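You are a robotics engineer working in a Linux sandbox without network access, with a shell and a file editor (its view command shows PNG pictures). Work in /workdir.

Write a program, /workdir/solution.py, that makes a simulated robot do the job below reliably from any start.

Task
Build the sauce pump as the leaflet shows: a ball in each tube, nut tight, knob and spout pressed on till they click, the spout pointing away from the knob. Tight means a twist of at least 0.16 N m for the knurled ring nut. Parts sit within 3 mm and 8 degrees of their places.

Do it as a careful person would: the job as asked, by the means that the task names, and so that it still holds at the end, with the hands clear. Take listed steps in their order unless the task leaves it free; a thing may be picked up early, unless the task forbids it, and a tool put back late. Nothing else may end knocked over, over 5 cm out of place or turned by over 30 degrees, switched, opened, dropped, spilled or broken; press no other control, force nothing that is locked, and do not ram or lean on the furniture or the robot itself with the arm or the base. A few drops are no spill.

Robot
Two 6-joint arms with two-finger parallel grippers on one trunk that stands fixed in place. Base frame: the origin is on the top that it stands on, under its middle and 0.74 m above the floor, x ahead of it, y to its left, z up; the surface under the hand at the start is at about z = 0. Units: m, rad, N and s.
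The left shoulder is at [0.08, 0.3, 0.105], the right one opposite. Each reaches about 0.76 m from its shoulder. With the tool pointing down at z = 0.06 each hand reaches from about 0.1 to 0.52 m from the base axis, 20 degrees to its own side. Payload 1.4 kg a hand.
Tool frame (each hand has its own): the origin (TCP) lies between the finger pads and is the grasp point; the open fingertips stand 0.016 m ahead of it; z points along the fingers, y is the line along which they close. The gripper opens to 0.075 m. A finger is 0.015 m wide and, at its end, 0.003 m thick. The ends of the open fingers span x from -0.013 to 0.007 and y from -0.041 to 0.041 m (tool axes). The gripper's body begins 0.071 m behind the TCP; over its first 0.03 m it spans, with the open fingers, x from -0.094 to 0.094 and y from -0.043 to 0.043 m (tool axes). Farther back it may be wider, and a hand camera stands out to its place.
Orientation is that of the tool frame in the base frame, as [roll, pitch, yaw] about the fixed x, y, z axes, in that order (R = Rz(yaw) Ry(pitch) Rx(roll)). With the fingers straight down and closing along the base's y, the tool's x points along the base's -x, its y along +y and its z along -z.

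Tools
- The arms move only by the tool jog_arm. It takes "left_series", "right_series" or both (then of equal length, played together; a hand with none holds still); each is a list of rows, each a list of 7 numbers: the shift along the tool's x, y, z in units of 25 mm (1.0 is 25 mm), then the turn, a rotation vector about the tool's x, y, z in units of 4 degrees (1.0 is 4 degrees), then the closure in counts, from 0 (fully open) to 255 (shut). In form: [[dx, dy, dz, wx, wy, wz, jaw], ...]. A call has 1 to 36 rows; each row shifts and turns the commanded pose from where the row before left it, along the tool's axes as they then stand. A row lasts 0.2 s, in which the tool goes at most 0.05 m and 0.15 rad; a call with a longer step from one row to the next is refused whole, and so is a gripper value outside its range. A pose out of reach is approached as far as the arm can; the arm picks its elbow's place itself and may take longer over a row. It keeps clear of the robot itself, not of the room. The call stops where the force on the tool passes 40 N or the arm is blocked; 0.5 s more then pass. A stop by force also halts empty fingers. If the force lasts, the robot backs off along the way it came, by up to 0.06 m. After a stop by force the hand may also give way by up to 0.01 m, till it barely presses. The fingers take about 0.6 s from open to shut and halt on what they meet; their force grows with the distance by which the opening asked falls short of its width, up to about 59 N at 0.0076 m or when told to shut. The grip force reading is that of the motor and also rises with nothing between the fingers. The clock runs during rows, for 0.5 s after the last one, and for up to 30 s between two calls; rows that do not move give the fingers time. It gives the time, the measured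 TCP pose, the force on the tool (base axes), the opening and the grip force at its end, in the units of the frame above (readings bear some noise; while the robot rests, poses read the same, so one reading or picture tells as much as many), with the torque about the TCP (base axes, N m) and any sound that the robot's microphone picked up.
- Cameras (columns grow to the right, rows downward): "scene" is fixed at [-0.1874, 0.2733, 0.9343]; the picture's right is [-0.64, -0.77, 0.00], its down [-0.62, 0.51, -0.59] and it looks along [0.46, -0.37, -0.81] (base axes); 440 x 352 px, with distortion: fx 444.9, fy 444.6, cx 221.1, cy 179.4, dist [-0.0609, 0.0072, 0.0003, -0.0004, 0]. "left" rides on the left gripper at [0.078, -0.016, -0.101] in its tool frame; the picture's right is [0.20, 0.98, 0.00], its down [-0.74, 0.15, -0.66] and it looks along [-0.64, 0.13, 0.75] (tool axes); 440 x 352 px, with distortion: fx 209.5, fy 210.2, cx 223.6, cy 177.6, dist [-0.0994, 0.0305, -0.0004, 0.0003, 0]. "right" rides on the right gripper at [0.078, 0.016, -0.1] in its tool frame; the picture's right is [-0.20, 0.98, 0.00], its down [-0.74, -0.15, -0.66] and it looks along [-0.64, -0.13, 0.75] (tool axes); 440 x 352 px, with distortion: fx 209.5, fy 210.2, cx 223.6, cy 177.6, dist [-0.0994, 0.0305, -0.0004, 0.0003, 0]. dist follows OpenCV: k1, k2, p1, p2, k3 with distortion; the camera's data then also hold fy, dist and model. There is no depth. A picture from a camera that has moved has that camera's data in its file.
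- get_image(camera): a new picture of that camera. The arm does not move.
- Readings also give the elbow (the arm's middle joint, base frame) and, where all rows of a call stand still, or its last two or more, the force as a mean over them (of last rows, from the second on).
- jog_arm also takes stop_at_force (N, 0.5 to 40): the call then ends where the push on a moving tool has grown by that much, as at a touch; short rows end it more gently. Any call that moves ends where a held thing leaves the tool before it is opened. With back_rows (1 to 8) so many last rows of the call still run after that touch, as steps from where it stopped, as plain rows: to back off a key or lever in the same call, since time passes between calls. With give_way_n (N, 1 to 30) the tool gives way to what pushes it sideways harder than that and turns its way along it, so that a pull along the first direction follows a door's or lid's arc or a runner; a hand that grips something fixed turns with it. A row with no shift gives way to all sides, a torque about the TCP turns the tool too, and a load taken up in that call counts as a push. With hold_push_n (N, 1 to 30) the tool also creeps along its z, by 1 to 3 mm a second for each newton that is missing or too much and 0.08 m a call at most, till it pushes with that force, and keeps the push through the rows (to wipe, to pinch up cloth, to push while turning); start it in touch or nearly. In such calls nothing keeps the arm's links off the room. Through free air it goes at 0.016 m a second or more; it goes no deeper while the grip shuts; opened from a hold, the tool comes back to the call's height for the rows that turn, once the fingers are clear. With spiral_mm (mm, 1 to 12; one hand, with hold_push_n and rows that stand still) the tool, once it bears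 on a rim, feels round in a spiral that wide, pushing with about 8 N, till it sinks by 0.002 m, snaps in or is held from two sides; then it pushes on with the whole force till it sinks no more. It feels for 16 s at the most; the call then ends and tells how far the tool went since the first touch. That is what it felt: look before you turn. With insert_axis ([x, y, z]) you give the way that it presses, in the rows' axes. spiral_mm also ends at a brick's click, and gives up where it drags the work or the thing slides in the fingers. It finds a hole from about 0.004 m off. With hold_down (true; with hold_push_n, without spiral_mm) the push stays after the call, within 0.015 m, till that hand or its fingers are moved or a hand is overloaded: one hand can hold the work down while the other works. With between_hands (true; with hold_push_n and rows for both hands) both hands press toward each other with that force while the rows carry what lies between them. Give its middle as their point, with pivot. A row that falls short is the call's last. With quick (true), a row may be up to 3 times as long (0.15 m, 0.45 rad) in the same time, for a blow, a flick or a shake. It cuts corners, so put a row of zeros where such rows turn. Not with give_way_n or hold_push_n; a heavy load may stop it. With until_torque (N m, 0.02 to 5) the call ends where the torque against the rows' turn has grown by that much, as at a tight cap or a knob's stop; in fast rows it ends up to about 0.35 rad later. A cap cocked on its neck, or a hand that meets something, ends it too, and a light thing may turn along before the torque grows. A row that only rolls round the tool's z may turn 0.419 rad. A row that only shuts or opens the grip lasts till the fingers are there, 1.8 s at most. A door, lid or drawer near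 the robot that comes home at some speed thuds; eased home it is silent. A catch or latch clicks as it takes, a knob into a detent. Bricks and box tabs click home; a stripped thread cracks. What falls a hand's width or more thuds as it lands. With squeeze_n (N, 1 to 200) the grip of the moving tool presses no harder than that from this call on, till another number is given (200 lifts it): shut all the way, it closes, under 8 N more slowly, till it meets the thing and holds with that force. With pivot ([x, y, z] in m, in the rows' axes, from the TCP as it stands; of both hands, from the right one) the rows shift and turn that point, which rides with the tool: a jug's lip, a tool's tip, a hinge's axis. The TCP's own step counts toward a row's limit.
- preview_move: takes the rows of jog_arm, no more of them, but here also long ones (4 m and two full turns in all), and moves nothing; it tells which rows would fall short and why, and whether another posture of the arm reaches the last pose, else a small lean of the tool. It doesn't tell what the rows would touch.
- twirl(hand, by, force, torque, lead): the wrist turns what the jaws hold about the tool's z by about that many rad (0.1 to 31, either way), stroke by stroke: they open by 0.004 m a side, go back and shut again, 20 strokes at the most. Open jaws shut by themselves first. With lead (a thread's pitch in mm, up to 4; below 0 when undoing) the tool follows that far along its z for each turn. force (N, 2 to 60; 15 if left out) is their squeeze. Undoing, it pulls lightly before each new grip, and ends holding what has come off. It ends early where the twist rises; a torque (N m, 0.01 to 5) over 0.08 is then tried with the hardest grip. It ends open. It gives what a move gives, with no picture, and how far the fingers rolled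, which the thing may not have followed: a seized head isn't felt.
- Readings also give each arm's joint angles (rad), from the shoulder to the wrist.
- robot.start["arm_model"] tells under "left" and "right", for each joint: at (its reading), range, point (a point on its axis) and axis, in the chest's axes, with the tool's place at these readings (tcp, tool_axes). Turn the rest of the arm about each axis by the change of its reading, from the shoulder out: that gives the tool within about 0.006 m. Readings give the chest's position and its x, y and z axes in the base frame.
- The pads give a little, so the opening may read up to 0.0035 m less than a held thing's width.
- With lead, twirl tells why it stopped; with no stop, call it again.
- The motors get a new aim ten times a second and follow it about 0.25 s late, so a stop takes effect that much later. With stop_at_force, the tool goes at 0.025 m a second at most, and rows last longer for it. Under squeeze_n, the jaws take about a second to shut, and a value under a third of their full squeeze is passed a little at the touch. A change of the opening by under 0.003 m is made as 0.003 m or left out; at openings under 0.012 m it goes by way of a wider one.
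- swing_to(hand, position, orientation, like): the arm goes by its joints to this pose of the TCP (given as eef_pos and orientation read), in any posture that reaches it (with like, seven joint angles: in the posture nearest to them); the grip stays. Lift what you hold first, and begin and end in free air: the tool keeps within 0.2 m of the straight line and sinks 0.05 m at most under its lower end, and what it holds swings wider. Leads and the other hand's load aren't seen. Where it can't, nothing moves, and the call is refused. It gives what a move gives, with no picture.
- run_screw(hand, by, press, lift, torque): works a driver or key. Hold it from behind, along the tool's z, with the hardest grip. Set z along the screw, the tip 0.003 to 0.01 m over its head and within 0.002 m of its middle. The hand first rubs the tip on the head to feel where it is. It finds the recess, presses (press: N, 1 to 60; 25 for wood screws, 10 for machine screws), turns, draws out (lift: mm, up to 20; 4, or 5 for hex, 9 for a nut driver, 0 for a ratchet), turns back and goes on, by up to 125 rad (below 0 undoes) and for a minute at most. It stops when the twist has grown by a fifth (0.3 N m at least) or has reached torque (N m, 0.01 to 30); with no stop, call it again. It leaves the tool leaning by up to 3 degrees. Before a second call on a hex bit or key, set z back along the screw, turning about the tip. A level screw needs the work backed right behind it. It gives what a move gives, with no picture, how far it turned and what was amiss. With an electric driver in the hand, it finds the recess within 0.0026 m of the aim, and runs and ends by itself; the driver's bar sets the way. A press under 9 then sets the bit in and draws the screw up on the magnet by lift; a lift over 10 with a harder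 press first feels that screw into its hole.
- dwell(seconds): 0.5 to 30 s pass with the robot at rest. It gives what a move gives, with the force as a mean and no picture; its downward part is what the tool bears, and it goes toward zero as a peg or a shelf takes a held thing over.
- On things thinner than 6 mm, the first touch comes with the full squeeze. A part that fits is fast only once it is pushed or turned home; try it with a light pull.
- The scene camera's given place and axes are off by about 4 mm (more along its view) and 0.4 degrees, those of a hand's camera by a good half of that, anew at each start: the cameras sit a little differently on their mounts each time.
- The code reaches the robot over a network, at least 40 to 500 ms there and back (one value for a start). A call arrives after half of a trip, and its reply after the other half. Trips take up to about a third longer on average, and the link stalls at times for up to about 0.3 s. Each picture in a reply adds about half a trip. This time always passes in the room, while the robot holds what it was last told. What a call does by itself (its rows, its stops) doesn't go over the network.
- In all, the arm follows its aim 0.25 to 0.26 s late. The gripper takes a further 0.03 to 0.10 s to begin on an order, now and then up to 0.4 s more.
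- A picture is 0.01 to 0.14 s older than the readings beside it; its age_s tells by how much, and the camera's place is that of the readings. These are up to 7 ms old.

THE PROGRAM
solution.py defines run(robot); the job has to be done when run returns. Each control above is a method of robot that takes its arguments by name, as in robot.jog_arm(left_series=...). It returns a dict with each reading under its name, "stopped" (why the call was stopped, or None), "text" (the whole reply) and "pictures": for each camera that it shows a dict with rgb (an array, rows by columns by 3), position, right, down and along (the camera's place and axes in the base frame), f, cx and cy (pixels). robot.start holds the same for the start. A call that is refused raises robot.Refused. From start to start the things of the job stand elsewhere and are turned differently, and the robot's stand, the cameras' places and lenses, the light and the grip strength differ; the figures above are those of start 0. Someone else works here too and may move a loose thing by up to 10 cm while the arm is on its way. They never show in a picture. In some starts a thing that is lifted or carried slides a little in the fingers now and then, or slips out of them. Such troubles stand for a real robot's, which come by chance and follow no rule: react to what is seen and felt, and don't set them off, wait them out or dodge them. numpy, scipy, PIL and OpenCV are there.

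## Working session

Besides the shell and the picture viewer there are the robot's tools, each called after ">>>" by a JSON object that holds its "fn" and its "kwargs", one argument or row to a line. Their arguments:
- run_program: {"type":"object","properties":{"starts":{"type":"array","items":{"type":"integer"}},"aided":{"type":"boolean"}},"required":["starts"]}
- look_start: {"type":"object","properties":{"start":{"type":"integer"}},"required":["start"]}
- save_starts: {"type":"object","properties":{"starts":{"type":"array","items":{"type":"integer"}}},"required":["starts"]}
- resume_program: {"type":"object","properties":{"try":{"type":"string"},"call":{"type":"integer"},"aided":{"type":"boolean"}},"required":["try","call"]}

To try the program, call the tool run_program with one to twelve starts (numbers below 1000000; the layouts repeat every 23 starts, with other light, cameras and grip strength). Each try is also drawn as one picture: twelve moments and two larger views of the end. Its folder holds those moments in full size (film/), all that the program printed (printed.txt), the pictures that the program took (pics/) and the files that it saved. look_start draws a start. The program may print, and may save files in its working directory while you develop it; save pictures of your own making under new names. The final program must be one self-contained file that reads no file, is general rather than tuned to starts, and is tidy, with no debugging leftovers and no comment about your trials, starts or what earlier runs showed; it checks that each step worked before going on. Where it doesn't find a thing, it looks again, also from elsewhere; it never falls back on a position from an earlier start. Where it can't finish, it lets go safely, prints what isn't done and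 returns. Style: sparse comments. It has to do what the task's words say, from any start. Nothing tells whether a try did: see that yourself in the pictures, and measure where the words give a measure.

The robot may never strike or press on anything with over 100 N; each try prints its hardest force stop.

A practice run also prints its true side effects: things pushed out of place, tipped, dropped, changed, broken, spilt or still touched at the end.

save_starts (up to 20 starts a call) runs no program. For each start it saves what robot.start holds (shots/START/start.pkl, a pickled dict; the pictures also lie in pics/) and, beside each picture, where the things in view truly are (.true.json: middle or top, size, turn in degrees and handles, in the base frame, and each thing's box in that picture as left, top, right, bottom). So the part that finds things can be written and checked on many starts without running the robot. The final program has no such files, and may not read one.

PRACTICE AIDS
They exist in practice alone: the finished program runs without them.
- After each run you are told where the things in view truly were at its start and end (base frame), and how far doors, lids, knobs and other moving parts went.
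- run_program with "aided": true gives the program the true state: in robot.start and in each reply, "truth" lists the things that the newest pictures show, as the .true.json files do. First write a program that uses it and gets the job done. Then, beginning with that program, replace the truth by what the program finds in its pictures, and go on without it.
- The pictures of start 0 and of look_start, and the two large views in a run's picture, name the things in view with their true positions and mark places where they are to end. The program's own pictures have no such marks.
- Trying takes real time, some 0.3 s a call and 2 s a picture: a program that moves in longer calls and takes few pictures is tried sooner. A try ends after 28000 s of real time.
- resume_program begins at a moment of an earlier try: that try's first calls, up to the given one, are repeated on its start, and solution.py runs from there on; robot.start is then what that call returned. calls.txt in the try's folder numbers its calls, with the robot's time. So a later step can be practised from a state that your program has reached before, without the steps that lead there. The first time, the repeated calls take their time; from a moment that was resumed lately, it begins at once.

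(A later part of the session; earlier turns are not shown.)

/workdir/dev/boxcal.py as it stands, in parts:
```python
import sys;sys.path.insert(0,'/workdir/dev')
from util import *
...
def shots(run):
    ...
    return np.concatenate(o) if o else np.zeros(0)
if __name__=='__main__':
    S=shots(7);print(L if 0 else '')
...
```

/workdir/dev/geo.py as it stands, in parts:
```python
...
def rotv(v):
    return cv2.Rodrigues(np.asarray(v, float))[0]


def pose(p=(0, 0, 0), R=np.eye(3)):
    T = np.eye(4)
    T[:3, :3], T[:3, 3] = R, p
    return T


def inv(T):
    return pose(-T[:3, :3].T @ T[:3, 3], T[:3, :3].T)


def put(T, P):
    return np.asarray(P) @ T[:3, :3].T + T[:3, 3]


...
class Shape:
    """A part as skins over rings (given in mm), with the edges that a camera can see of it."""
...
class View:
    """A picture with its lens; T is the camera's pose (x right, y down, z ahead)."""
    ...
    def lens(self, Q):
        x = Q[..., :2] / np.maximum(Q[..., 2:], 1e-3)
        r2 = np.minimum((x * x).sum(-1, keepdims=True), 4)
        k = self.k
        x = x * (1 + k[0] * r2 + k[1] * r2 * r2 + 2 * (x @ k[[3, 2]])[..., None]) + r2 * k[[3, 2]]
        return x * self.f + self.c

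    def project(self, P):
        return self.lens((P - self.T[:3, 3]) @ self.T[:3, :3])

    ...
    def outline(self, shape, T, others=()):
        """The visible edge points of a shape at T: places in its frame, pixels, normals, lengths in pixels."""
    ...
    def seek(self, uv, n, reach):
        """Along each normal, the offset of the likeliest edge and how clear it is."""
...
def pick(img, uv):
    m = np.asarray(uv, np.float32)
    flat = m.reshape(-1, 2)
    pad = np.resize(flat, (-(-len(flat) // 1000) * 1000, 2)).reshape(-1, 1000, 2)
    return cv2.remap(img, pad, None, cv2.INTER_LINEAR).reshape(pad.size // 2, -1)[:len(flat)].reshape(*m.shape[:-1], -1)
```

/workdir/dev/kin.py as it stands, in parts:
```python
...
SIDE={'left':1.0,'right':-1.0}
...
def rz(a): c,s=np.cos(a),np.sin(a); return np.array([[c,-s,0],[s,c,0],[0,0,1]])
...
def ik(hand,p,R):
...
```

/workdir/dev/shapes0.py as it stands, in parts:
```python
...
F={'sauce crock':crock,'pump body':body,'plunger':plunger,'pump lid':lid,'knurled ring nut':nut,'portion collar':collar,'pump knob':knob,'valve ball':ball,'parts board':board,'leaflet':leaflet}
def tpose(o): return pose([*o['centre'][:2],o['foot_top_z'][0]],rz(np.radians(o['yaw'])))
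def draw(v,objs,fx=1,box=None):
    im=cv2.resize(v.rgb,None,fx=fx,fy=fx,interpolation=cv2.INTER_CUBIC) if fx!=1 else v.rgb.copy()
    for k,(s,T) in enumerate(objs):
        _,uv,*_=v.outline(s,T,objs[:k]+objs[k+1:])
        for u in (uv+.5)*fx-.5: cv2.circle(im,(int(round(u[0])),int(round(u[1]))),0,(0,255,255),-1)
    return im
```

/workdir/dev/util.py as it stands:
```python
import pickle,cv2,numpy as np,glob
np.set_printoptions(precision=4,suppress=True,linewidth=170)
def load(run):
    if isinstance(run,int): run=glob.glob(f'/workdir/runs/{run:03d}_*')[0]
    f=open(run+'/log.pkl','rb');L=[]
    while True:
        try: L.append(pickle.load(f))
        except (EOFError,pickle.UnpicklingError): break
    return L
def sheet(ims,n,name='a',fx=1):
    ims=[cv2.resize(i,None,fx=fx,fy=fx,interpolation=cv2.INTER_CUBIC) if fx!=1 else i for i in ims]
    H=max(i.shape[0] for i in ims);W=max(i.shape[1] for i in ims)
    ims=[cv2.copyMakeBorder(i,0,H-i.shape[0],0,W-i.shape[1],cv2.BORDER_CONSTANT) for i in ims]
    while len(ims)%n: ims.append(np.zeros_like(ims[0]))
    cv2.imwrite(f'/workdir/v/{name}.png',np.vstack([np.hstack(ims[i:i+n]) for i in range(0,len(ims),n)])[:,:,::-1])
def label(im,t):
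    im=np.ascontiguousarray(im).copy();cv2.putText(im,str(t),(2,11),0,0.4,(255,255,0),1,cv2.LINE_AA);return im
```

View /workdir/v/a.png

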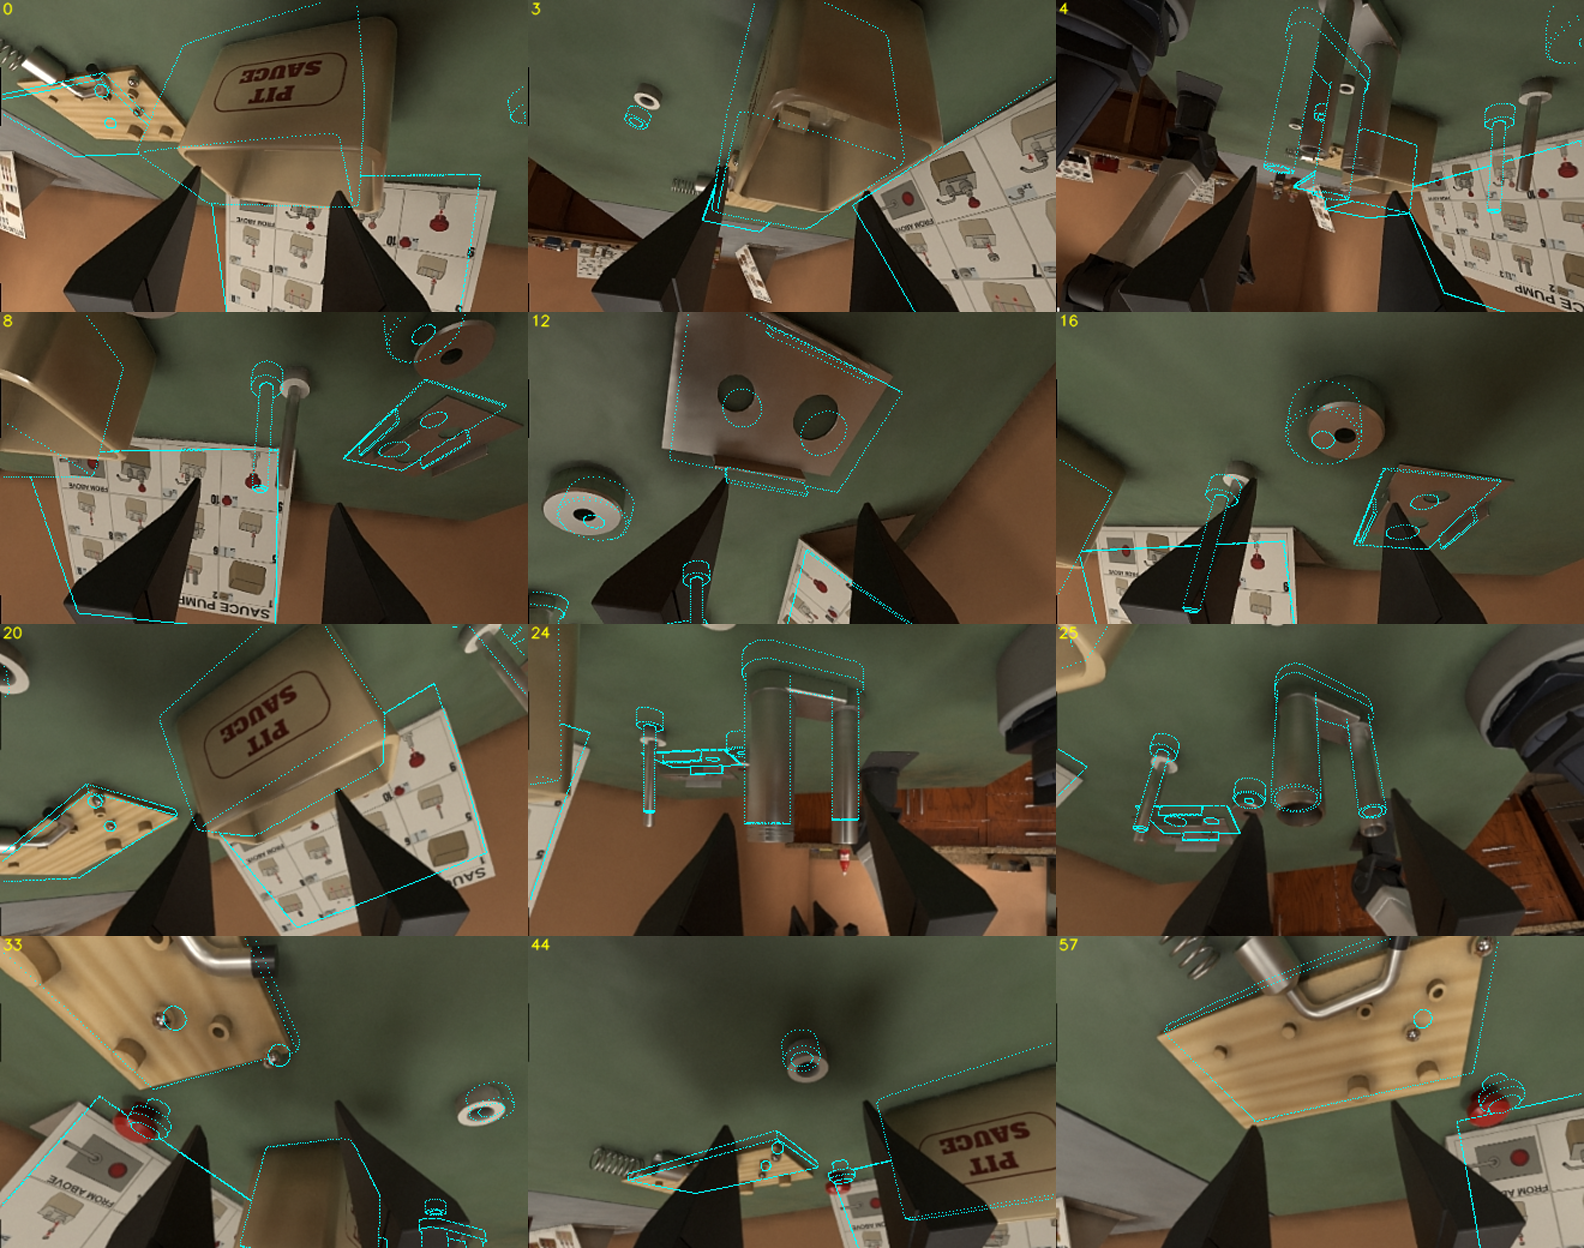

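```bash
cd /workdir; cat > dev/t2.py <<'E'
import sys;sys.path.insert(0,'/workdir/dev')
from util import *
from shapes0 import *
from kin import *
from boxcal import shots
S=shots(7);tr=load(7)[0][2]['truth']
objs=[(Shape(F[o['name']]()),tpose(o)) for o in tr if o['name'] in F]
mask={}
for h in SIDE:
    m=np.percentile([s['pic']['rgb'].max(2) for s in S if s['h']==h],85,axis=0)<62
    m[:120]=False;m[:,:40]=False;m[:,400:]=False
    mask[h]=~(cv2.dilate(cv2.morphologyEx(m.astype(np.uint8),cv2.MORPH_CLOSE,np.ones((9,9))),np.ones((5,5)))>0);mask[h][262:]=False
def gather(v,objs):
    o=[]
    for k,(s,T) in enumerate(objs):
        P,uv,n,l,_=v.outline(s,T,objs[:k]+objs[k+1:]);o.append((put(T,P),uv,n,l*(.4 if s.radius>.2 else 1)))
    return [np.concatenate(x) for x in zip(*o)]
def moved(T,x): return pose(T[:3,3]+x[:3],rotv(x[3:])@T[:3,:3])
def refine(v,objs,reaches):
    for reach in reaches:
        P,uv,n,l=gather(v,objs);d,c=v.seek(uv,n,reach);T=v.T;J=[]
        for e in np.eye(6)*1e-5: v.T=moved(T,e);J.append(((v.project(P)-uv)*n).sum(1)/1e-5)
        J=np.array(J).T;x=np.zeros(6);pr=np.diag(1/np.array([.01]*3+[.05]*3)**2)
        cur=np.r_[T[:3,3]-v.given[:3,3],np.zeros(3)]
        for it in range(5):
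            w=c*l/(1+((J@x-d)/(reach/4))**2)**2*.3;H=J.T@(J*w[:,None])+pr;x=np.linalg.solve(H,J.T@(w*d)-pr@cur*.3)
        v.T=moved(T,x)
    P,uv,n,l=gather(v,objs);d,c=v.seek(uv,n,2)
    return (c*l*np.exp(-d*d)).sum(),np.sqrt(np.diag(np.linalg.inv(H)))
if __name__=='__main__':
  out=[]
  rng=np.random.default_rng(0)
  for i,s in enumerate(S):
    v=View(s['pic']);v.free=mask[s['h']];P,uv,n,l=gather(v,objs)
    k=rng.permutation(len(P))[:500];P,n,l=P[k],n[k],l[k];n2=np.c_[n[:,0]**2-n[:,1]**2,2*n[:,0]*n[:,1]]*l[:,None]
    X=rng.normal(size=(4000,6))*np.r_[[.005]*3,[.05]*3]
    for sig,keep,sc in ((5,60,.3),(3.5,30,.2),(2.5,20,.12),(1.5,4,0)):
        G=cv2.GaussianBlur(v.grain_free*v.free[...,None],(0,0),sig)
        Rs=Ro.from_rotvec(X[:,3:]).as_matrix();pc=s['p']+X[:,:3]+Rs@(v.given[:3,3]-s['p']);Rs=Rs@v.given[:3,:3]
        sco=(pick(G,v.lens((P[None]-pc[:,None])@Rs))*n2).sum((1,2));b=np.argsort(-sco)[:keep];B=[pose(pc[j],Rs[j]) for j in b]
        X=np.repeat(X[b],1500//keep,0);X=X+rng.normal(size=X.shape)*np.r_[[.008]*3,[.05]*3]*sc
    best=[]
    for T in B[:3]:
        v.T=T;sc,sd=refine(v,objs,(6,5,4,3,2,2));best.append((sc,v.T,sd))
    sc,v.T,sd=max(best,key=lambda b:b[0]);out.append(v.T)
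    D=v.T@inv(v.given);A=rz(-SIDE[s['h']]*s['q'][0]);rv=np.degrees(Ro.from_matrix(D[:3,:3]).as_rotvec())
    print(i,s['h'][0],'q',s['q'].round(2),'dtcp',((put(D,s['p'])-s['p'])@A*1000).round(1),'rot',(rv@A).round(1),int(sc),(sd[:3].max()*1000).round(1))
  pickle.dump((out,mask),open('/workdir/dev/poses7.pkl','wb'))
E
time python3 dev/t2.py
```

```text
0 l q [1.03 0.38 1.33 0.96 1.87 0.68] dtcp [  9.1 -16.9   5.3] rot [-2.1 -4.4  0.4] 761 0.5
1 l q [ 1.02  0.37  1.3   0.98  1.73 -0.13] dtcp [  8.3 -19.    4.6] rot [-1.3 -4.7 -0.1] 547 0.5
2 l q [1.11 0.32 1.43 0.92 1.99 0.84] dtcp [  9.8 -20.3   6.6] rot [-1.6 -4.5  0.5] 916 0.4
3 l q [ 0.89  0.4   1.31  0.95  1.48 -0.22] dtcp [  5.3 -16.7   5.8] rot [-1.7 -4.1 -0.5] 392 0.6
4 l q [ 0.94 -0.86  2.34  0.92  1.39 -0.17] dtcp [ -6.7 -22.3   7.6] rot [-0.5 -7.4 -1.2] 629 1.7
5 l q [ 0.53 -0.78  2.34  1.01  0.94 -0.82] dtcp [ -6.7 -17.3   7.2] rot [-1.4 -7.6  1.7] 807 0.7
6 l q [ 0.82 -0.48  2.08  1.09  1.19 -0.74] dtcp [  0.3 -19.3   8.8] rot [-0.9 -5.7 -0.4] 658 0.7
7 l q [ 1.16 -0.86  2.37  0.87  1.55 -0.43] dtcp [ -1.3 -23.1  13.6] rot [-1.6 -6.1 -3.2] 574 1.0
8 l q [ 0.82 -0.11  1.86  1.    2.05  0.73] dtcp [  3.4 -19.7   7.7] rot [-1.2 -5.5  0.4] 1119 0.5
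9 l q [ 0.36 -0.11  1.82  1.02  1.26 -0.73] dtcp [-3.4 -7.1  6.7] rot [-1.3 -4.9  1. ] 654 0.6
10 l q [ 0.22 -0.13  2.06  0.68  1.04 -0.34] dtcp [-6.3 -4.7 13.4] rot [-0.4 -4.9  0.6] 616 0.6
11 l q [ 0.38 -0.03  1.73  1.1   1.24 -0.95] dtcp [-0.8 -7.2  4.4] rot [-1.4 -5.1  1. ] 845 0.6
12 l q [ 0.15  0.04  1.96  0.86  1.59 -1.25] dtcp [-0.3 -7.8  9.2] rot [ 1.6 -4.2  0.3] 1244 0.9
13 l q [-0.25 -0.11  2.16  0.72  1.46  1.28] dtcp [-1.9 -1.6 14.5] rot [ 2.2 -5.1  0.3] 803 1.2
14 l q [ 0.3  -0.12  2.02  0.86  2.    0.39] dtcp [-1.  -7.9  3. ] rot [-0.2 -5.9  1.1] 655 1.2
15 l q [-0.36 -0.24  2.34  0.48  1.   -0.61] dtcp [-2.4  6.8 11. ] rot [-1.2 -5.4  0.2] 1036 0.4
16 l q [ 0.41 -0.27  2.27  0.78  1.68  0.22] dtcp [  2.6 -11.2   4.3] rot [-0.5 -4.7  1. ] 757 0.7
17 l q [ 0.52 -0.49  2.47  0.68  1.5  -0.89] dtcp [ -0.6 -11.4   9.3] rot [-1.1 -5.4  0. ] 834 0.4
18 l q [ 0.1  -0.3   2.36  0.75  1.03 -0.87] dtcp [-0.9 -3.6  7.5] rot [-1.  -5.6  0.5] 1010 0.4
19 l q [ 0.4  -0.39  2.42  0.61  1.53 -0.23] dtcp [-1.6 -9.7  9.6] rot [-0.9 -5.6  0.2] 1094 0.4
20 r q [ 0.72 -0.45  2.21  0.71  1.83  0.74] dtcp [ 0.3 -1.7 -6.6] rot [-1.1  4.   1.9] 779 0.4
21 r q [ 0.4  -0.03  1.76  1.04  1.42  0.55] dtcp [-3.3 -0.5 -4.9] rot [-0.8  1.7  2.1] 955 0.4
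22 r q [0.74 0.   1.74 1.04 1.86 0.55] dtcp [-0.3 -2.8 -3.9] rot [-0.4  4.1  1.7] 759 0.4
23 r q [ 0.83  0.03  1.68  1.12  1.79 -0.74] dtcp [-3.6 -4.1 -3.6] rot [-0.5  3.2  1.7] 1077 0.4
24 r q [ 1.08 -0.47  2.36  0.4   1.28 -0.45] dtcp [ -3.4  -4.2 -14.9] rot [-1.9  1.4  1.4] 824 0.5
25 r q [ 1.13  0.06  1.59  1.14  1.33 -0.66] dtcp [-4.6 -6.4 -6.9] rot [-1.1  2.4  1.9] 772 0.5
26 r q [ 1.5  -0.31  2.1   0.71  1.99  0.49] dtcp [-7.4 -5.3 -9.7] rot [-1.4  4.6  2.2] 907 0.7
27 r q [ 1.12 -0.2   1.96  0.78  1.4  -0.1 ] dtcp [ -4.8  -5.6 -10.1] rot [-1.9  2.6  2.7] 759 0.6
28 r q [-0.1   0.16  1.93  0.61  1.38 -0.54] dtcp [-3.9  2.  -1. ] rot [-1.   2.9  1. ] 599 0.6
29 r q [-0.24  0.12  2.    0.62  1.02 -1.03] dtcp [-2.7  5.  -3.8] rot [-0.2  1.2  1.5] 668 0.5
30 r q [ 0.01  0.2   1.8   0.78  1.64 -0.35] dtcp [-2.3  1.8 -2.8] rot [0.  2.5 2.3] 805 0.5
31 r q [ 0.01  0.15  1.87  0.72  1.71 -0.05] dtcp [-2.4  3.5 -4.8] rot [-0.3  2.7  2.4] 733 0.8
32 r q [ 0.12 -0.11  2.18  0.7   1.45 -1.12] dtcp [-1.9  1.1 -3.6] rot [-0.6  2.5  1.7] 623 0.5
33 r q [ 0.06 -0.14  2.19  0.76  1.32 -1.42] dtcp [-3.1  5.  -5.1] rot [-1.2  1.4  1.5] 610 0.5
34 r q [ 0.26 -0.18  2.3   0.48  1.99  0.16] dtcp [ 0.7 -1.3 -7.4] rot [-0.8  3.2  2. ] 604 0.6
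35 r q [0.25 0.11 1.98 0.78 2.   0.26] dtcp [-0.1  0.8 -4.5] rot [-0.1  3.3  2. ] 602 0.4
36 r q [-0.64 -0.02  2.09  0.64  1.55  0.2 ] dtcp [-23.3  11.4  11.7] rot [-1.9  4.4  2. ] 399 5.0
37 r q [-0.76 -0.24  2.37  0.35  1.28 -0.11] dtcp [ -8.8  -6.9 -12.7] rot [2.  0.3 2.7] 385 5.0
38 r q [-0.7   0.1   1.93  0.8   1.45  0.16] dtcp [-22.4  10.1  16.7] rot [-2.   4.5  2. ] 415 3.7
39 r q [-0.73 -0.12  2.22  0.51  1.37  0.04] dtcp [-24.5   5.8  10. ] rot [-1.8  3.8  2.2] 444 4.6
40 r q [ 1.02 -0.24  2.39  0.34  1.59 -0.1 ] dtcp [ -2.4  -6.7 -10.3] rot [-1.8  2.4  3.2] 789 0.6
41 r q [ 0.88 -0.19  2.27  0.51  1.34 -0.28] dtcp [-1.1 -4.7 -8.8] rot [-1.5  2.   2.8] 752 0.7
42 r q [ 1.05 -0.11  2.2   0.58  1.66 -0.01] dtcp [-4.5 -6.2 -8.5] rot [-1.6  2.6  2.5] 876 0.5
43 r q [ 1.09 -0.04  2.11  0.74  1.88  0.71] dtcp [-4.9 -6.7 -7.4] rot [-0.8  3.5  2. ] 685 0.5
44 r q [ 0.42 -0.67  2.52  0.83  1.78  0.42] dtcp [-1.7  0.3 -3.5] rot [-0.4  2.9  2.1] 587 0.7
45 r q [ 0.47 -0.55  2.49  0.8   1.86  0.45] dtcp [-2.1  0.5 -3.7] rot [-0.2  3.1  2. ] 584 0.6
46 r q [ 0.48 -0.66  2.51  0.88  1.49 -0.9 ] dtcp [-1.6 -1.2 -4. ] rot [-0.6  2.4  2.4] 651 0.5
47 r q [ 0.77 -0.75  2.6   0.86  2.15  0.79] dtcp [-1.7 -2.5 -5.3] rot [-0.4  3.4  1.6] 537 0.9
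48 r q [ 0.06  0.44  1.55  0.64  1.38 -0.1 ] dtcp [ 1.3  2.4 -7.1] rot [-1.1  5.7  2.1] 598 1.0
49 r q [ 0.12  0.3   1.79  0.4   1.48 -0.15] dtcp [ 1.8  0.7 -7.8] rot [-1.3  5.9  1.8] 589 0.9
50 r q [ 0.27  0.32  1.82  0.31  1.8  -0.19] dtcp [ 0.6 -1.5 -8.4] rot [-0.6  4.4  2.4] 502 0.8
51 r q [ 0.08  0.32  1.74  0.51  1.24 -0.87] dtcp [-0.3  1.  -6.7] rot [-0.9  3.2  2.2] 556 0.4
52 r q [-0.32  0.09  1.92  0.82  1.43 -0.33] dtcp [-3.6  5.3 -2.2] rot [0.  2.2 2.2] 622 1.2
53 r q [-0.02 -0.14  2.25  0.58  2.11  0.64] dtcp [-1.7  2.1 -5.5] rot [-0.   3.5  2.2] 523 0.9
54 r q [-0.44 -0.11  2.17  0.66  1.12 -0.93] dtcp [-3.2  7.  -3.7] rot [-0.2  1.5  1.5] 923 0.8
55 r q [-0.35 -0.05  2.1   0.65  1.36 -0.44] dtcp [-3.4  4.7 -3.5] rot [-0.1  2.1  2.1] 642 1.3
56 r q [-0.2   0.17  1.8   0.73  1.61 -0.31] dtcp [-3.6  3.9 -4.2] rot [-0.3  2.5  2.2] 808 0.7
57 r q [-0.25  0.16  1.65  0.98  1.54 -0.28] dtcp [-3.6  5.6 -2.9] rot [-0.1  2.3  2.4] 781 1.0
58 r q [-0.56  0.15  1.84  0.82  0.96 -1.07] dtcp [-4.2  6.7 -2.6] rot [0.1 1.3 1.6] 914 0.6
59 r q [-0.49  0.06  1.82  0.97  1.38  1.54] dtcp [-4.   4.3 -1.9] rot [0.5 2.1 2.2] 491 2.3
real	0m38.204s
user	0m53.332s
sys	0m2.493s
```

```bash
cd /workdir; cat > dev/ba.py <<'E'
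import sys,inspect;sys.path.insert(0,'/workdir/dev')
from util import *
from shapes0 import *
from kin import *
import scipy.sparse as sp
def moved(T,x): return pose(T[:3,3]+x[:3],rotv(x[3:])@T[:3,:3])
def defaults(f): return {k:float(p.default)+1.3e-3*(i+1)**.5 for i,(k,p) in enumerate(inspect.signature(f).parameters.items())}
def bundle(V,names,Ts,par,F,reaches,sig,fixed=(),camsig=(.02,.2),T0=None):
    T0=T0 or list(Ts)
    keys=[(n,k) for n in par for k in par[n] if (n,k) not in fixed and n not in fixed]
    for reach in reaches:
        sh={n:Shape(F[n](**par[n])) for n in par}
        dP={}
        for n,k in keys:
            s=Shape(F[n](**{**par[n],k:par[n][k]+1e-5}));dP[n,k]=(s.P-sh[n].P)/1e-5 if len(s.P)==len(sh[n].P) else sh[n].P*0
        objs=[(sh[n],T) for n,T in zip(names,Ts)];N=6*len(V)+6*len(Ts)+len(keys);Js=[];ds=[];ws=[]
        for a,v in enumerate(V):
            for b,(s,T) in enumerate(objs):
                P,uv,n,l,i=v.outline(s,T,objs[:b]+objs[b+1:])
                if len(P)<3: continue
                d,c=v.seek(uv,n,reach);W=put(T,P)
                g=np.array([((v.project(W+e)-uv)*n).sum(1)/1e-6 for e in np.eye(3)*1e-6]).T
                J=np.zeros((len(P),N));J[:,6*a:6*a+6]=-np.c_[g,np.cross(W-v.T[:3,3],g)]
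                o=6*len(V)+6*b;J[:,o:o+6]=np.c_[g,np.cross(W-T[:3,3],g)]
                for j,key in enumerate(keys):
                    if key[0]==names[b]: J[:,N-len(keys)+j]=((dP[key][i]@T[:3,:3].T)*g).sum(1)
                Js.append(sp.csr_matrix(J));ds.append(d);ws.append(c*l*.3*(.3 if s.radius>.2 else 1))
        J=sp.vstack(Js);d=np.concatenate(ds);w0=np.concatenate(ws)
        pr=np.r_[np.tile([camsig[0]]*3+[camsig[1]]*3,len(V)),np.concatenate([sig[n] if n in sig else sig[0] for n in names]),[1.]*len(keys)]**-2.
        cur=np.r_[np.zeros(6*len(V)),np.concatenate([np.r_[T[:3,3]-U[:3,3],Ro.from_matrix(T[:3,:3]@U[:3,:3].T).as_rotvec()] for T,U in zip(Ts,T0)]),np.zeros(len(keys))]
        x=np.zeros(N)
        for it in range(5):
            w=w0/(1+((J@x-d)/(reach/3))**2)**2;H=(J.T@J.multiply(w[:,None])).toarray()+np.diag(pr);x=np.linalg.solve(H,J.T@(w*d)-pr*cur)
        for a,v in enumerate(V): v.T=moved(v.T,x[6*a:6*a+6])
        for b in range(len(Ts)): o=6*len(V)+6*b;Ts[b]=moved(Ts[b],x[o:o+6])
        for j,(n,k) in enumerate(keys): par[n][k]+=x[N-len(keys)+j]
        print(reach,(w0*np.exp(-(J@x-d)**2)).sum()/w0.sum())
    for a,v in enumerate(V): v.H=H[6*a:6*a+6,6*a:6*a+6]
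    for n in par: print(n,' '.join('%s=%.1f'%kv for kv in par[n].items()))
    return objs
if __name__=='__main__':
    from boxcal import shots
    S=shots(7);tr=[o for o in load(7)[0][2]['truth'] if o['name'] in F]
    out,mask=pickle.load(open('/workdir/dev/poses7.pkl','rb'));V=[]
    for s,T in zip(S,out): v=View(s['pic']);v.T=T;v.free=mask[s['h']];V.append(v)
    par={n:defaults(f) for n,f in F.items()};Ts=[tpose(o) for o in tr]
    objs=bundle(V,[o['name'] for o in tr],Ts,par,F,(5,5,4,4,3,3,3,2,2,2,1.5,1.5),{0:[1e-4,1e-4,3e-5,1e-4,1e-4,.002]})
    pickle.dump(([(v.T,v.H) for v in V],par,Ts),open('/workdir/dev/ba7.pkl','wb'))
    sheet([label(draw(V[i],objs,3)[:620,330:1030],i) for i in (3,23,25,6,12,8)],3,'a',1)
E
time python3 dev/ba.py
```

```text
5 0.7041074273694685
5 0.7205857272867827
4 0.7484347425572568
4 0.7524570378311538
3 0.776615130708885
3 0.7796204752534925
3 0.7809748886631177
2 0.8055990276914483
2 0.8078282223439766
2 0.8082830919930997
1.5 0.8295133323731925
1.5 0.8307994552123186
sauce crock hx=74.7 hy=49.3 r=13.3 w=5.2 h=107.1 b=-1.0
pump body xa=-31.0 xb=34.2 Ra=18.0 ra=14.8 Rb=10.9 rb=7.9 ha=129.8 hb=130.1 fh=15.2 fa=20.0 fb=17.1
plunger R=14.1 h=15.2 r=5.9 H=114.4 c=0.0
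pump lid hx=75.6 hy=50.5 t=0.1 xa=-30.1 ra=19.0 xb=34.8 rb=12.2 tx=40.2 tt=2.2 H=15.6
knurled ring nut R=23.9 H=22.8 c=1.8 r=6.4
portion collar R=12.7 H=12.7 r=7.1
pump knob r=11.8 z1=14.9 z2=15.6 R=20.1 z3=25.4 rt=15.7 H=30.9
valve ball r=6.1
parts board hx=124.6 hy=69.8 h=8.2
leaflet hx=210.1 y0=-97.8 y1=68.8 z0=5.0 z1=267.4
real	0m18.533s
user	0m32.760s
sys	0m0.759s
```

View /workdir/v/a.png

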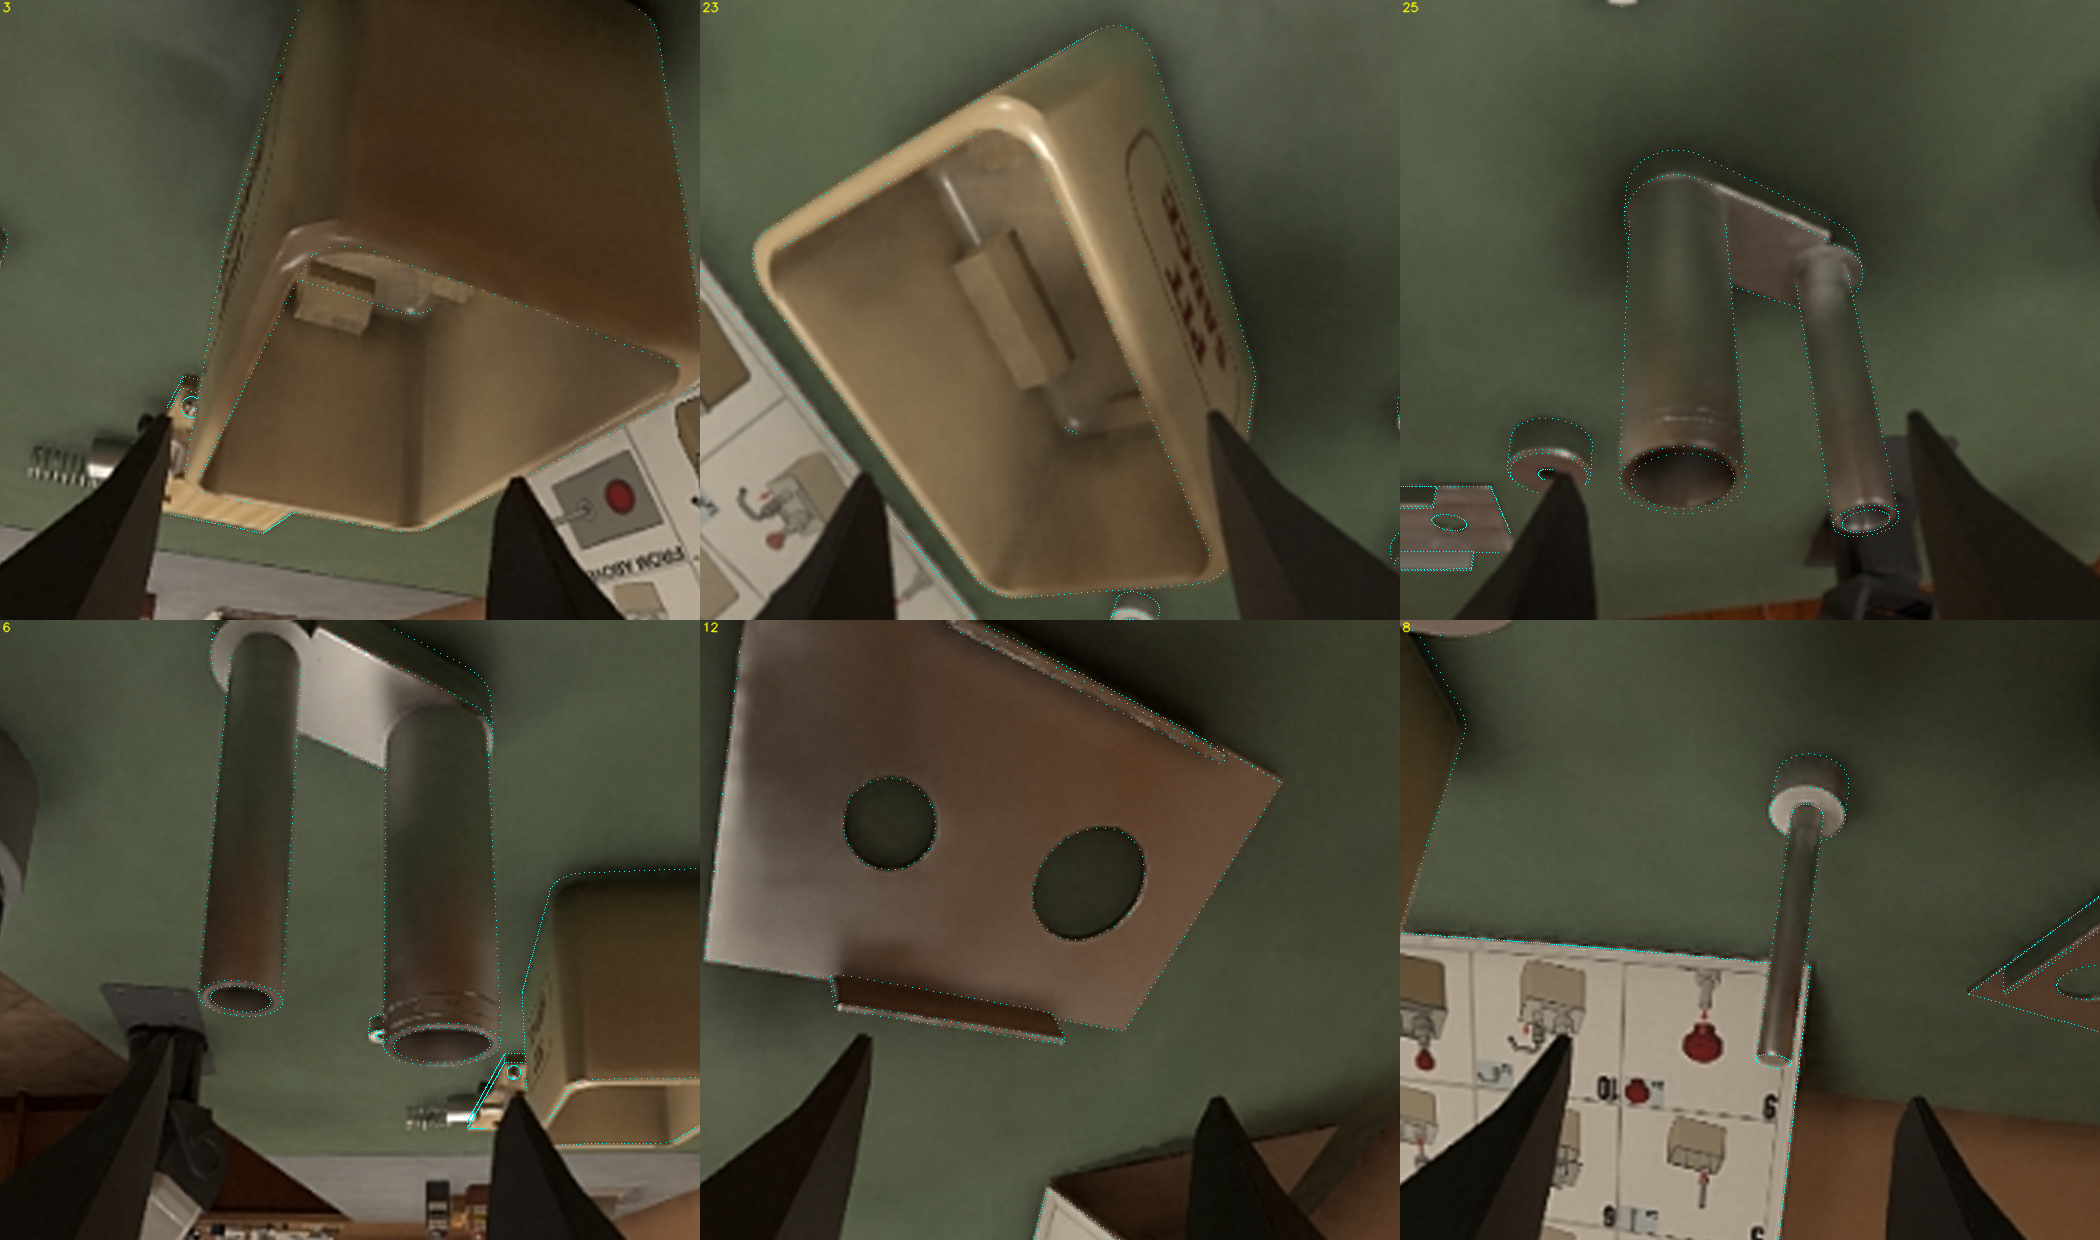

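```bash
cd /workdir; cat > dev/ba2.py <<'E'
from ba import *
from boxcal import shots
S=shots(7);tr=[o for o in load(7)[0][2]['truth'] if o['name'] in F]
out,mask=pickle.load(open('/workdir/dev/poses7.pkl','rb'));V=[]
out,par,Ts=pickle.load(open('/workdir/dev/ba7.pkl','rb'))
for s,T in zip(S,out): v=View(s['pic']);v.T=T[0];v.T[2,3]+=.0015;v.free=mask[s['h']];V.append(v)
fx={('sauce crock','h'):110,('parts board','h'):10,('pump lid','t'):2,('pump body','ha'):130,('plunger','H'):115,('pump knob','H'):32,('knurled ring nut','H'):24,('sauce crock','b'):.5,('plunger','c'):1}
for (n,k),x in fx.items(): par[n][k]=x
objs=bundle(V,[o['name'] for o in tr],Ts,par,F,(4,4,3,3,3,2,2,2,1.5,1.5),{0:[1e-4,1e-4,3e-5,1e-4,1e-4,.002]},fixed=fx,T0=[tpose(o) for o in tr])
pickle.dump(([(v.T,v.H) for v in V],par,Ts),open('/workdir/dev/ba7b.pkl','wb'))
E
cd dev; python3 ba2.py | tail -11
cat > em.py <<'E'
from ba import *
from boxcal import shots
from scipy.optimize import least_squares
S=shots(7);out,par,Ts=pickle.load(open('/workdir/dev/ba7b.pkl','rb'))
L=load(7)
# previous joint reading and commanded q
seq=[];prev={}
cur={h:np.delete(L[0][2][h+'_joint angles'],2) for h in SIDE}
for n,a,r in L[1:]:
    if n=='swing_to': h=a['hand'];prev[h]=cur[h];cur[h]=np.delete(r[h+'_joint angles'],2)
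    if n=='get_image': seq.append(prev[a['camera']])
for s,(T,H),q0 in zip(S,out,seq):
    s['T']=T;s['H']=H;s['dir']=np.tanh((s['q']-q0)/.02)
    s['qc']=ik(s['h'],np.array(s['cmd']['position']),Ro.from_euler('xyz',s['cmd']['orientation']).as_matrix())
    s['M']=inv(pose(s['p'],s['R']))@pose(s['pc'],s['Rc'])
pickle.dump([{k:v for k,v in s.items() if k not in('pic','obs','last')} for s in S],open('em7.pkl','wb'))
for h in SIDE:
    M=np.array([s['M'] for s in S if s['h']==h]);print(M.mean(0)[:3],M.std(0)[:3].max(0))
    for s in S:
        if s['h']!=h or np.sqrt(np.diag(np.linalg.inv(s['H'])))[:3].max()>.001: continue
        U=s['T']@inv(M.mean(0));q=ik(h,U[:3,3],U[:3,:3]);qr=ik(h,s['p'],s['R'])
        print(s['q'].round(2),np.degrees(q-qr).round(1),np.degrees(qr-s['qc']).round(1),s['dir'].round(0).astype(int))
E
python3 em.py
```

```text
1.5 0.8225699131752058
sauce crock hx=75.0 hy=49.9 r=15.2 w=5.9 h=110.0 b=0.5
pump body xa=-30.9 xb=34.3 Ra=18.0 ra=14.8 Rb=10.9 rb=7.8 ha=130.0 hb=130.1 fh=15.1 fa=20.1 fb=17.1
plunger R=14.1 h=15.5 r=6.0 H=115.0 c=1.0
pump lid hx=76.1 hy=50.8 t=2.0 xa=-30.1 ra=19.0 xb=35.0 rb=12.2 tx=39.7 tt=2.4 H=16.7
knurled ring nut R=23.9 H=24.0 c=1.8 r=6.4
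portion collar R=12.8 H=13.0 r=7.1
pump knob r=11.2 z1=14.9 z2=16.7 R=20.2 z3=25.1 rt=15.6 H=32.0
valve ball r=6.4
parts board hx=124.2 hy=69.5 h=10.0
leaflet hx=210.2 y0=-96.0 y1=54.7 z0=4.7 z1=265.7
[[ 0.2015 -0.7389 -0.643   0.0778]
 [ 0.9795  0.1521  0.1321 -0.0158]
 [ 0.0002 -0.6565  0.7544 -0.0999]] [0.0009 0.0009 0.0009 0.0006]
[1.03 0.38 1.33 0.96 1.87 0.68] [ 2.5 -1.1  0.8 -2.8  0.5  3.5] [-0.3  1.1 -1.2  0.6 -0.7 -0.3] [ 0 -1  1 -1  1  1]
[ 1.02  0.37  1.3   0.98  1.73 -0.13] [ 2.4 -3.8  6.1 -8.   0.2  0.8] [ 0.2  1.  -0.8  0.4  0.3  0.5] [ 0 -1  1 -1  0  0]
[1.11 0.32 1.43 0.92 1.99 0.84] [ 3.2 -1.5  2.6 -4.4  1.6  3.7] [-0.1  1.1 -0.8  0.4 -0.4 -0.4] [ 0 -1  1 -1  0  0]
[ 0.89  0.4   1.31  0.95  1.48 -0.22] [ 3.  -3.3  5.1 -6.8  1.8  3.3] [0.3 1.1 0.2 0.3 0.4 0.5] [ 0 -1  1 -1  0  0]
[ 0.94 -0.86  2.34  0.92  1.39 -0.17] [11.4 -4.2  1.  -3.7  7.9  8.8] [ 0.1 -0.  -0.5  0.3 -0.2  0.1] [ 1 -1  1 -1  1  1]
[ 0.53 -0.78  2.34  1.01  0.94 -0.82] [ 6.7 -7.2  2.1 -5.   3.9  7.6] [ 0.   0.3 -0.8  0.4  0.5  0.4] [ 0 -1  1 -1 -1  0]
[ 0.82 -0.48  2.08  1.09  1.19 -0.74] [ 6.6 -4.3  2.3 -5.5  3.2  6.8] [-0.1  0.1 -0.5  0.1 -0.1  0.1] [ 0 -1  1 -1  0  0]
[ 1.16 -0.86  2.37  0.87  1.55 -0.43] [12.6 -1.8  0.1 -3.2  8.7  9.2] [ 0.3  0.2 -0.8  0.6 -0.3  0.2] [ 1 -1  1 -1  1  1]
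[ 0.82 -0.11  1.86  1.    2.05  0.73] [ 3.7 -2.9  1.8 -2.2  0.9  4.9] [ 0.2  0.4 -0.4  0.2  0.8  0.3] [ 0 -1  1 -1  0  0]
[ 0.36 -0.11  1.82  1.02  1.26 -0.73] [ 1.8 -5.3  4.2 -5.1  0.6  2.4] [ 0.4  0.5 -0.6  0.3  0.9  0.5] [ 0 -1  1 -1  0  0]
[ 0.22 -0.13  2.06  0.68  1.04 -0.34] [ 1.  -5.5  4.4 -4.9  0.2  1.6] [ 0.2  0.4 -0.6  0.3  0.4  0. ] [ 0 -1  1 -1 -1  0]
[ 0.38 -0.03  1.73  1.1   1.24 -0.95] [ 1.5 -5.3  4.7 -5.6  0.4  2.5] [-0.   0.8 -0.9  0.5 -0.3  0.4] [ 0 -1  1 -1  0  0]
[ 0.15  0.04  1.96  0.86  1.59 -1.25] [ 0.5 -5.2  4.8 -5.1 -0.4  1.5] [ 0.2  0.7 -0.8  0.5 -0.2  0.4] [ 0 -1  1 -1  0  0]
[-0.36 -0.24  2.34  0.48  1.   -0.61] [-2.3 -5.2  3.3 -2.7 -2.2 -1.2] [ 0.1  0.7 -0.8  0.3  0.6  0.3] [-1 -1  1 -1  0  0]
[ 0.41 -0.27  2.27  0.78  1.68  0.22] [ 2.5 -5.2  3.3 -3.3  0.5  3.2] [-0.   0.2 -0.7  0.3 -0.5 -0.3] [ 1 -1  1 -1  0  1]
[ 0.52 -0.49  2.47  0.68  1.5  -0.89] [ 3.7 -5.9  2.6 -2.3  1.6  4. ] [ 0.1 -0.1 -0.5  0.2  0.4  0.4] [ 0 -1  1 -1  0  0]
[ 0.1  -0.3   2.36  0.75  1.03 -0.87] [ 0.4 -6.6  3.9 -3.4 -0.3  1.5] [ 0.2  0.6 -0.9  0.4  0.6  0.2] [ 0 -1  1 -1  0 -1]
[ 0.4  -0.39  2.42  0.61  1.53 -0.23] [ 2.6 -6.   3.1 -2.7  0.9  3. ] [ 0.2  0.3 -0.7  0.4 -0.1 -0.1] [ 0 -1  1 -1  0  0]
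[[-0.204  -0.7381 -0.6431  0.0779]
 [ 0.979  -0.1534 -0.1345  0.0156]
 [ 0.0006 -0.657   0.7539 -0.1001]] [0.001  0.0009 0.001  0.0006]
[ 0.72 -0.45  2.21  0.71  1.83  0.74] [-0.8  1.8 -0.3  0.8 -0.6 -3.2] [ 0.2  0.7 -1.1  0.6 -0.1 -0.1] [ 0 -1  1 -1  0  0]
[ 0.4  -0.03  1.76  1.04  1.42  0.55] [ 0.1  1.8 -1.4  1.9  0.  -2.1] [ 0.1  1.1 -1.   0.6  0.3  0.2] [ 0 -1  1 -1  0  0]
[0.74 0.   1.74 1.04 1.86 0.55] [-0.7  1.9 -1.   1.6 -0.4 -2.9] [-0.   0.4 -0.7  0.4 -0.4  0.4] [ 0 -1  1 -1  0  0]
[ 0.83  0.03  1.68  1.12  1.79 -0.74] [-0.9  1.4 -0.7  1.9 -0.4 -2.9] [-0.1  1.  -1.1  0.7  0.4  0.3] [ 0 -1  1 -1  0  0]
[ 1.08 -0.47  2.36  0.4   1.28 -0.45] [-1.7  0.8  1.   1.1 -1.4 -4. ] [ 0.   0.7 -1.   0.6  0.3 -0.1] [ 0 -1  1 -1  0  0]
[ 1.13  0.06  1.59  1.14  1.33 -0.66] [-1.2  1.4 -0.6  2.6 -0.2 -3.3] [ 0.   0.6 -0.7  0.4 -0.3  0.5] [ 0 -1  1 -1  0  0]
[ 1.5  -0.31  2.1   0.71  1.99  0.49] [-1.3  1.1  0.7  0.9 -0.8 -4.1] [ 0.1  0.5 -0.8  0.6 -0.2  0. ] [ 0 -1  1 -1  0  0]
[ 1.12 -0.2   1.96  0.78  1.4  -0.1 ] [-0.7  1.4 -0.2  2.1 -0.  -3.2] [ 0.   0.4 -0.5  0.2  0.1  0.3] [ 0 -1  1 -1  0  0]
[-0.1   0.16  1.93  0.61  1.38 -0.54] [ 0.3  1.8 -1.8  2.6 -0.5 -1.9] [ 0.2  1.  -0.7  0.1  0.5  0.5] [ 0 -1  1 -1  0  0]
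[-0.24  0.12  2.    0.62  1.02 -1.03] [ 0.6  1.4 -1.   1.6 -0.5 -1.4] [ 0.1  0.9 -0.9  0.4  0.6  0.3] [ 0 -1  1 -1  0  0]
[ 0.01  0.2   1.8   0.78  1.64 -0.35] [ 0.   1.8 -1.6  2.3 -0.8 -2.1] [-0.1  0.5 -0.5  0.2 -0.3 -0.4] [ 0 -1  1 -1  0  0]
[ 0.01  0.15  1.87  0.72  1.71 -0.05] [ 0.3  2.  -1.8  2.3 -0.8 -2.1] [-0.1  0.7 -0.7  0.5 -0.6 -0.5] [ 0 -1  1 -1  0  0]
[ 0.12 -0.11  2.18  0.7   1.45 -1.12] [-0.2  1.8 -1.1  1.7 -0.6 -2.2] [-0.2  0.5 -0.7  0.4  0.3  0.6] [ 0 -1  1 -1  0  0]
[ 0.06 -0.14  2.19  0.76  1.32 -1.42] [ 0.2  1.2 -0.5  1.3 -0.2 -1.9] [ 0.2  0.5 -0.6  0.1  0.3  0.4] [ 0 -1  1 -1  0  0]
[ 0.26 -0.18  2.3   0.48  1.99  0.16] [-0.4  2.8 -1.3  0.7 -0.7 -2.7] [-0.1  0.5 -0.6  0.3 -0.3 -0.2] [ 0 -1  1 -1  0  0]
[0.25 0.11 1.98 0.78 2.   0.26] [-0.   1.1 -0.1  0.6 -0.7 -3.1] [ 0.3  1.  -0.9  0.5 -0.3 -0.1] [ 0 -1  1 -1  0  0]
[ 1.02 -0.24  2.39  0.34  1.59 -0.1 ] [-1.   1.6 -0.1  1.1 -0.4 -3.5] [ 0.3  0.2 -0.8  0.5  0.2  0.5] [ 0 -1  1 -1  0  0]
[ 0.88 -0.19  2.27  0.51  1.34 -0.28] [-0.7  1.7 -0.7  1.9 -0.1 -3.1] [ 0.3 -0.2 -0.8  0.4  0.1  0.4] [ 0 -1  1 -1  0  0]
[ 1.05 -0.11  2.2   0.58  1.66 -0.01] [-1.1  1.5  0.1  0.8 -0.6 -3.8] [ 0.2  0.6 -0.8  0.5  0.1  0.2] [ 0 -1  1 -1  0  0]
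[ 1.09 -0.04  2.11  0.74  1.88  0.71] [-1.1  1.7 -0.6  1.3 -0.3 -3.5] [ 0.2  0.5 -0.6  0.3 -0.2  0.3] [ 0 -1  1 -1  0  0]
[ 0.42 -0.67  2.52  0.83  1.78  0.42] [-0.   2.1 -0.5  0.8 -0.7 -2.4] [-0.3  0.3 -0.8  0.5 -0.4 -0.1] [ 0 -1  1 -1  0  0]
[ 0.47 -0.55  2.49  0.8   1.86  0.45] [-0.1  2.  -0.6  0.9 -0.7 -2.5] [ 0.1  0.5 -0.8  0.2 -0.1  0.4] [ 0 -1  1 -1  0  0]
[ 0.48 -0.66  2.51  0.88  1.49 -0.9 ] [-1.   1.9 -0.1  0.7 -0.7 -3.3] [ 0.2  0.5 -0.9  0.5  0.4  0.6] [ 0 -1  1 -1  0  0]
[ 0.77 -0.75  2.6   0.86  2.15  0.79] [-1.2  1.9  0.1 -0.5 -0.9 -3.9] [ 0.3  0.3 -0.9  0.6 -0.   0.6] [ 0 -1  1 -1  0  1]
[ 0.06  0.44  1.55  0.64  1.38 -0.1 ] [ 0.   2.4 -3.   3.5 -0.7 -2.3] [ 0.1  1.2 -0.9  0.8  0.3  0.3] [ 0 -1  1 -1  0  0]
[ 0.12  0.3   1.79  0.4   1.48 -0.15] [-0.1  2.1 -2.3  3.  -0.5 -2.2] [-0.1  1.  -0.8  0.5 -0.1  0.3] [ 0 -1  1 -1  0  0]
[ 0.27  0.32  1.82  0.31  1.8  -0.19] [-1.4  0.6  0.6 -0.5 -3.9 -4.3] [-0.   0.9 -0.8  0.4 -0.2  0.5] [ 0  0  1 -1  0  0]
[ 0.08  0.32  1.74  0.51  1.24 -0.87] [ 0.3  1.9 -1.9  2.8  0.  -1.9] [ 0.   0.8 -1.   0.6  0.2  0.4] [ 0 -1  1 -1  0  0]
[-0.02 -0.14  2.25  0.58  2.11  0.64] [ 0.   2.5 -1.6  1.5 -1.  -2.3] [-0.3  0.6 -0.7  0.3 -0.7 -0.4] [ 0 -1  1 -1  0  0]
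[-0.44 -0.11  2.17  0.66  1.12 -0.93] [ 1.2  1.3 -0.8  1.4 -0.2 -0.8] [ 0.2  0.6 -0.8  0.5  0.6  0.3] [ 0 -1  1 -1  0  0]
[-0.35 -0.05  2.1   0.65  1.36 -0.44] [ 0.7  1.9 -1.5  2.  -0.7 -1.4] [-0.3  0.7 -0.8  0.4 -0.4 -0.4] [ 0 -1  1 -1  0  0]
[-0.2   0.17  1.8   0.73  1.61 -0.31] [ 0.4  1.8 -1.7  2.4 -0.7 -1.6] [-0.2  0.7 -0.5  0.1 -0.4 -0.4] [ 0 -1  1 -1  0  0]
[-0.25  0.16  1.65  0.98  1.54 -0.28] [ 0.7  1.7 -1.5  2.3 -0.8 -1.7] [-0.   0.7 -0.7  0.3  0.1 -0.6] [ 0 -1  1 -1  0  0]
[-0.56  0.15  1.84  0.82  0.96 -1.07] [ 1.   1.2 -0.8  1.5 -0.5 -0.9] [-0.1  0.8 -0.7  0.3  0.5  0.1] [ 0 -1  1 -1  0  0]
```

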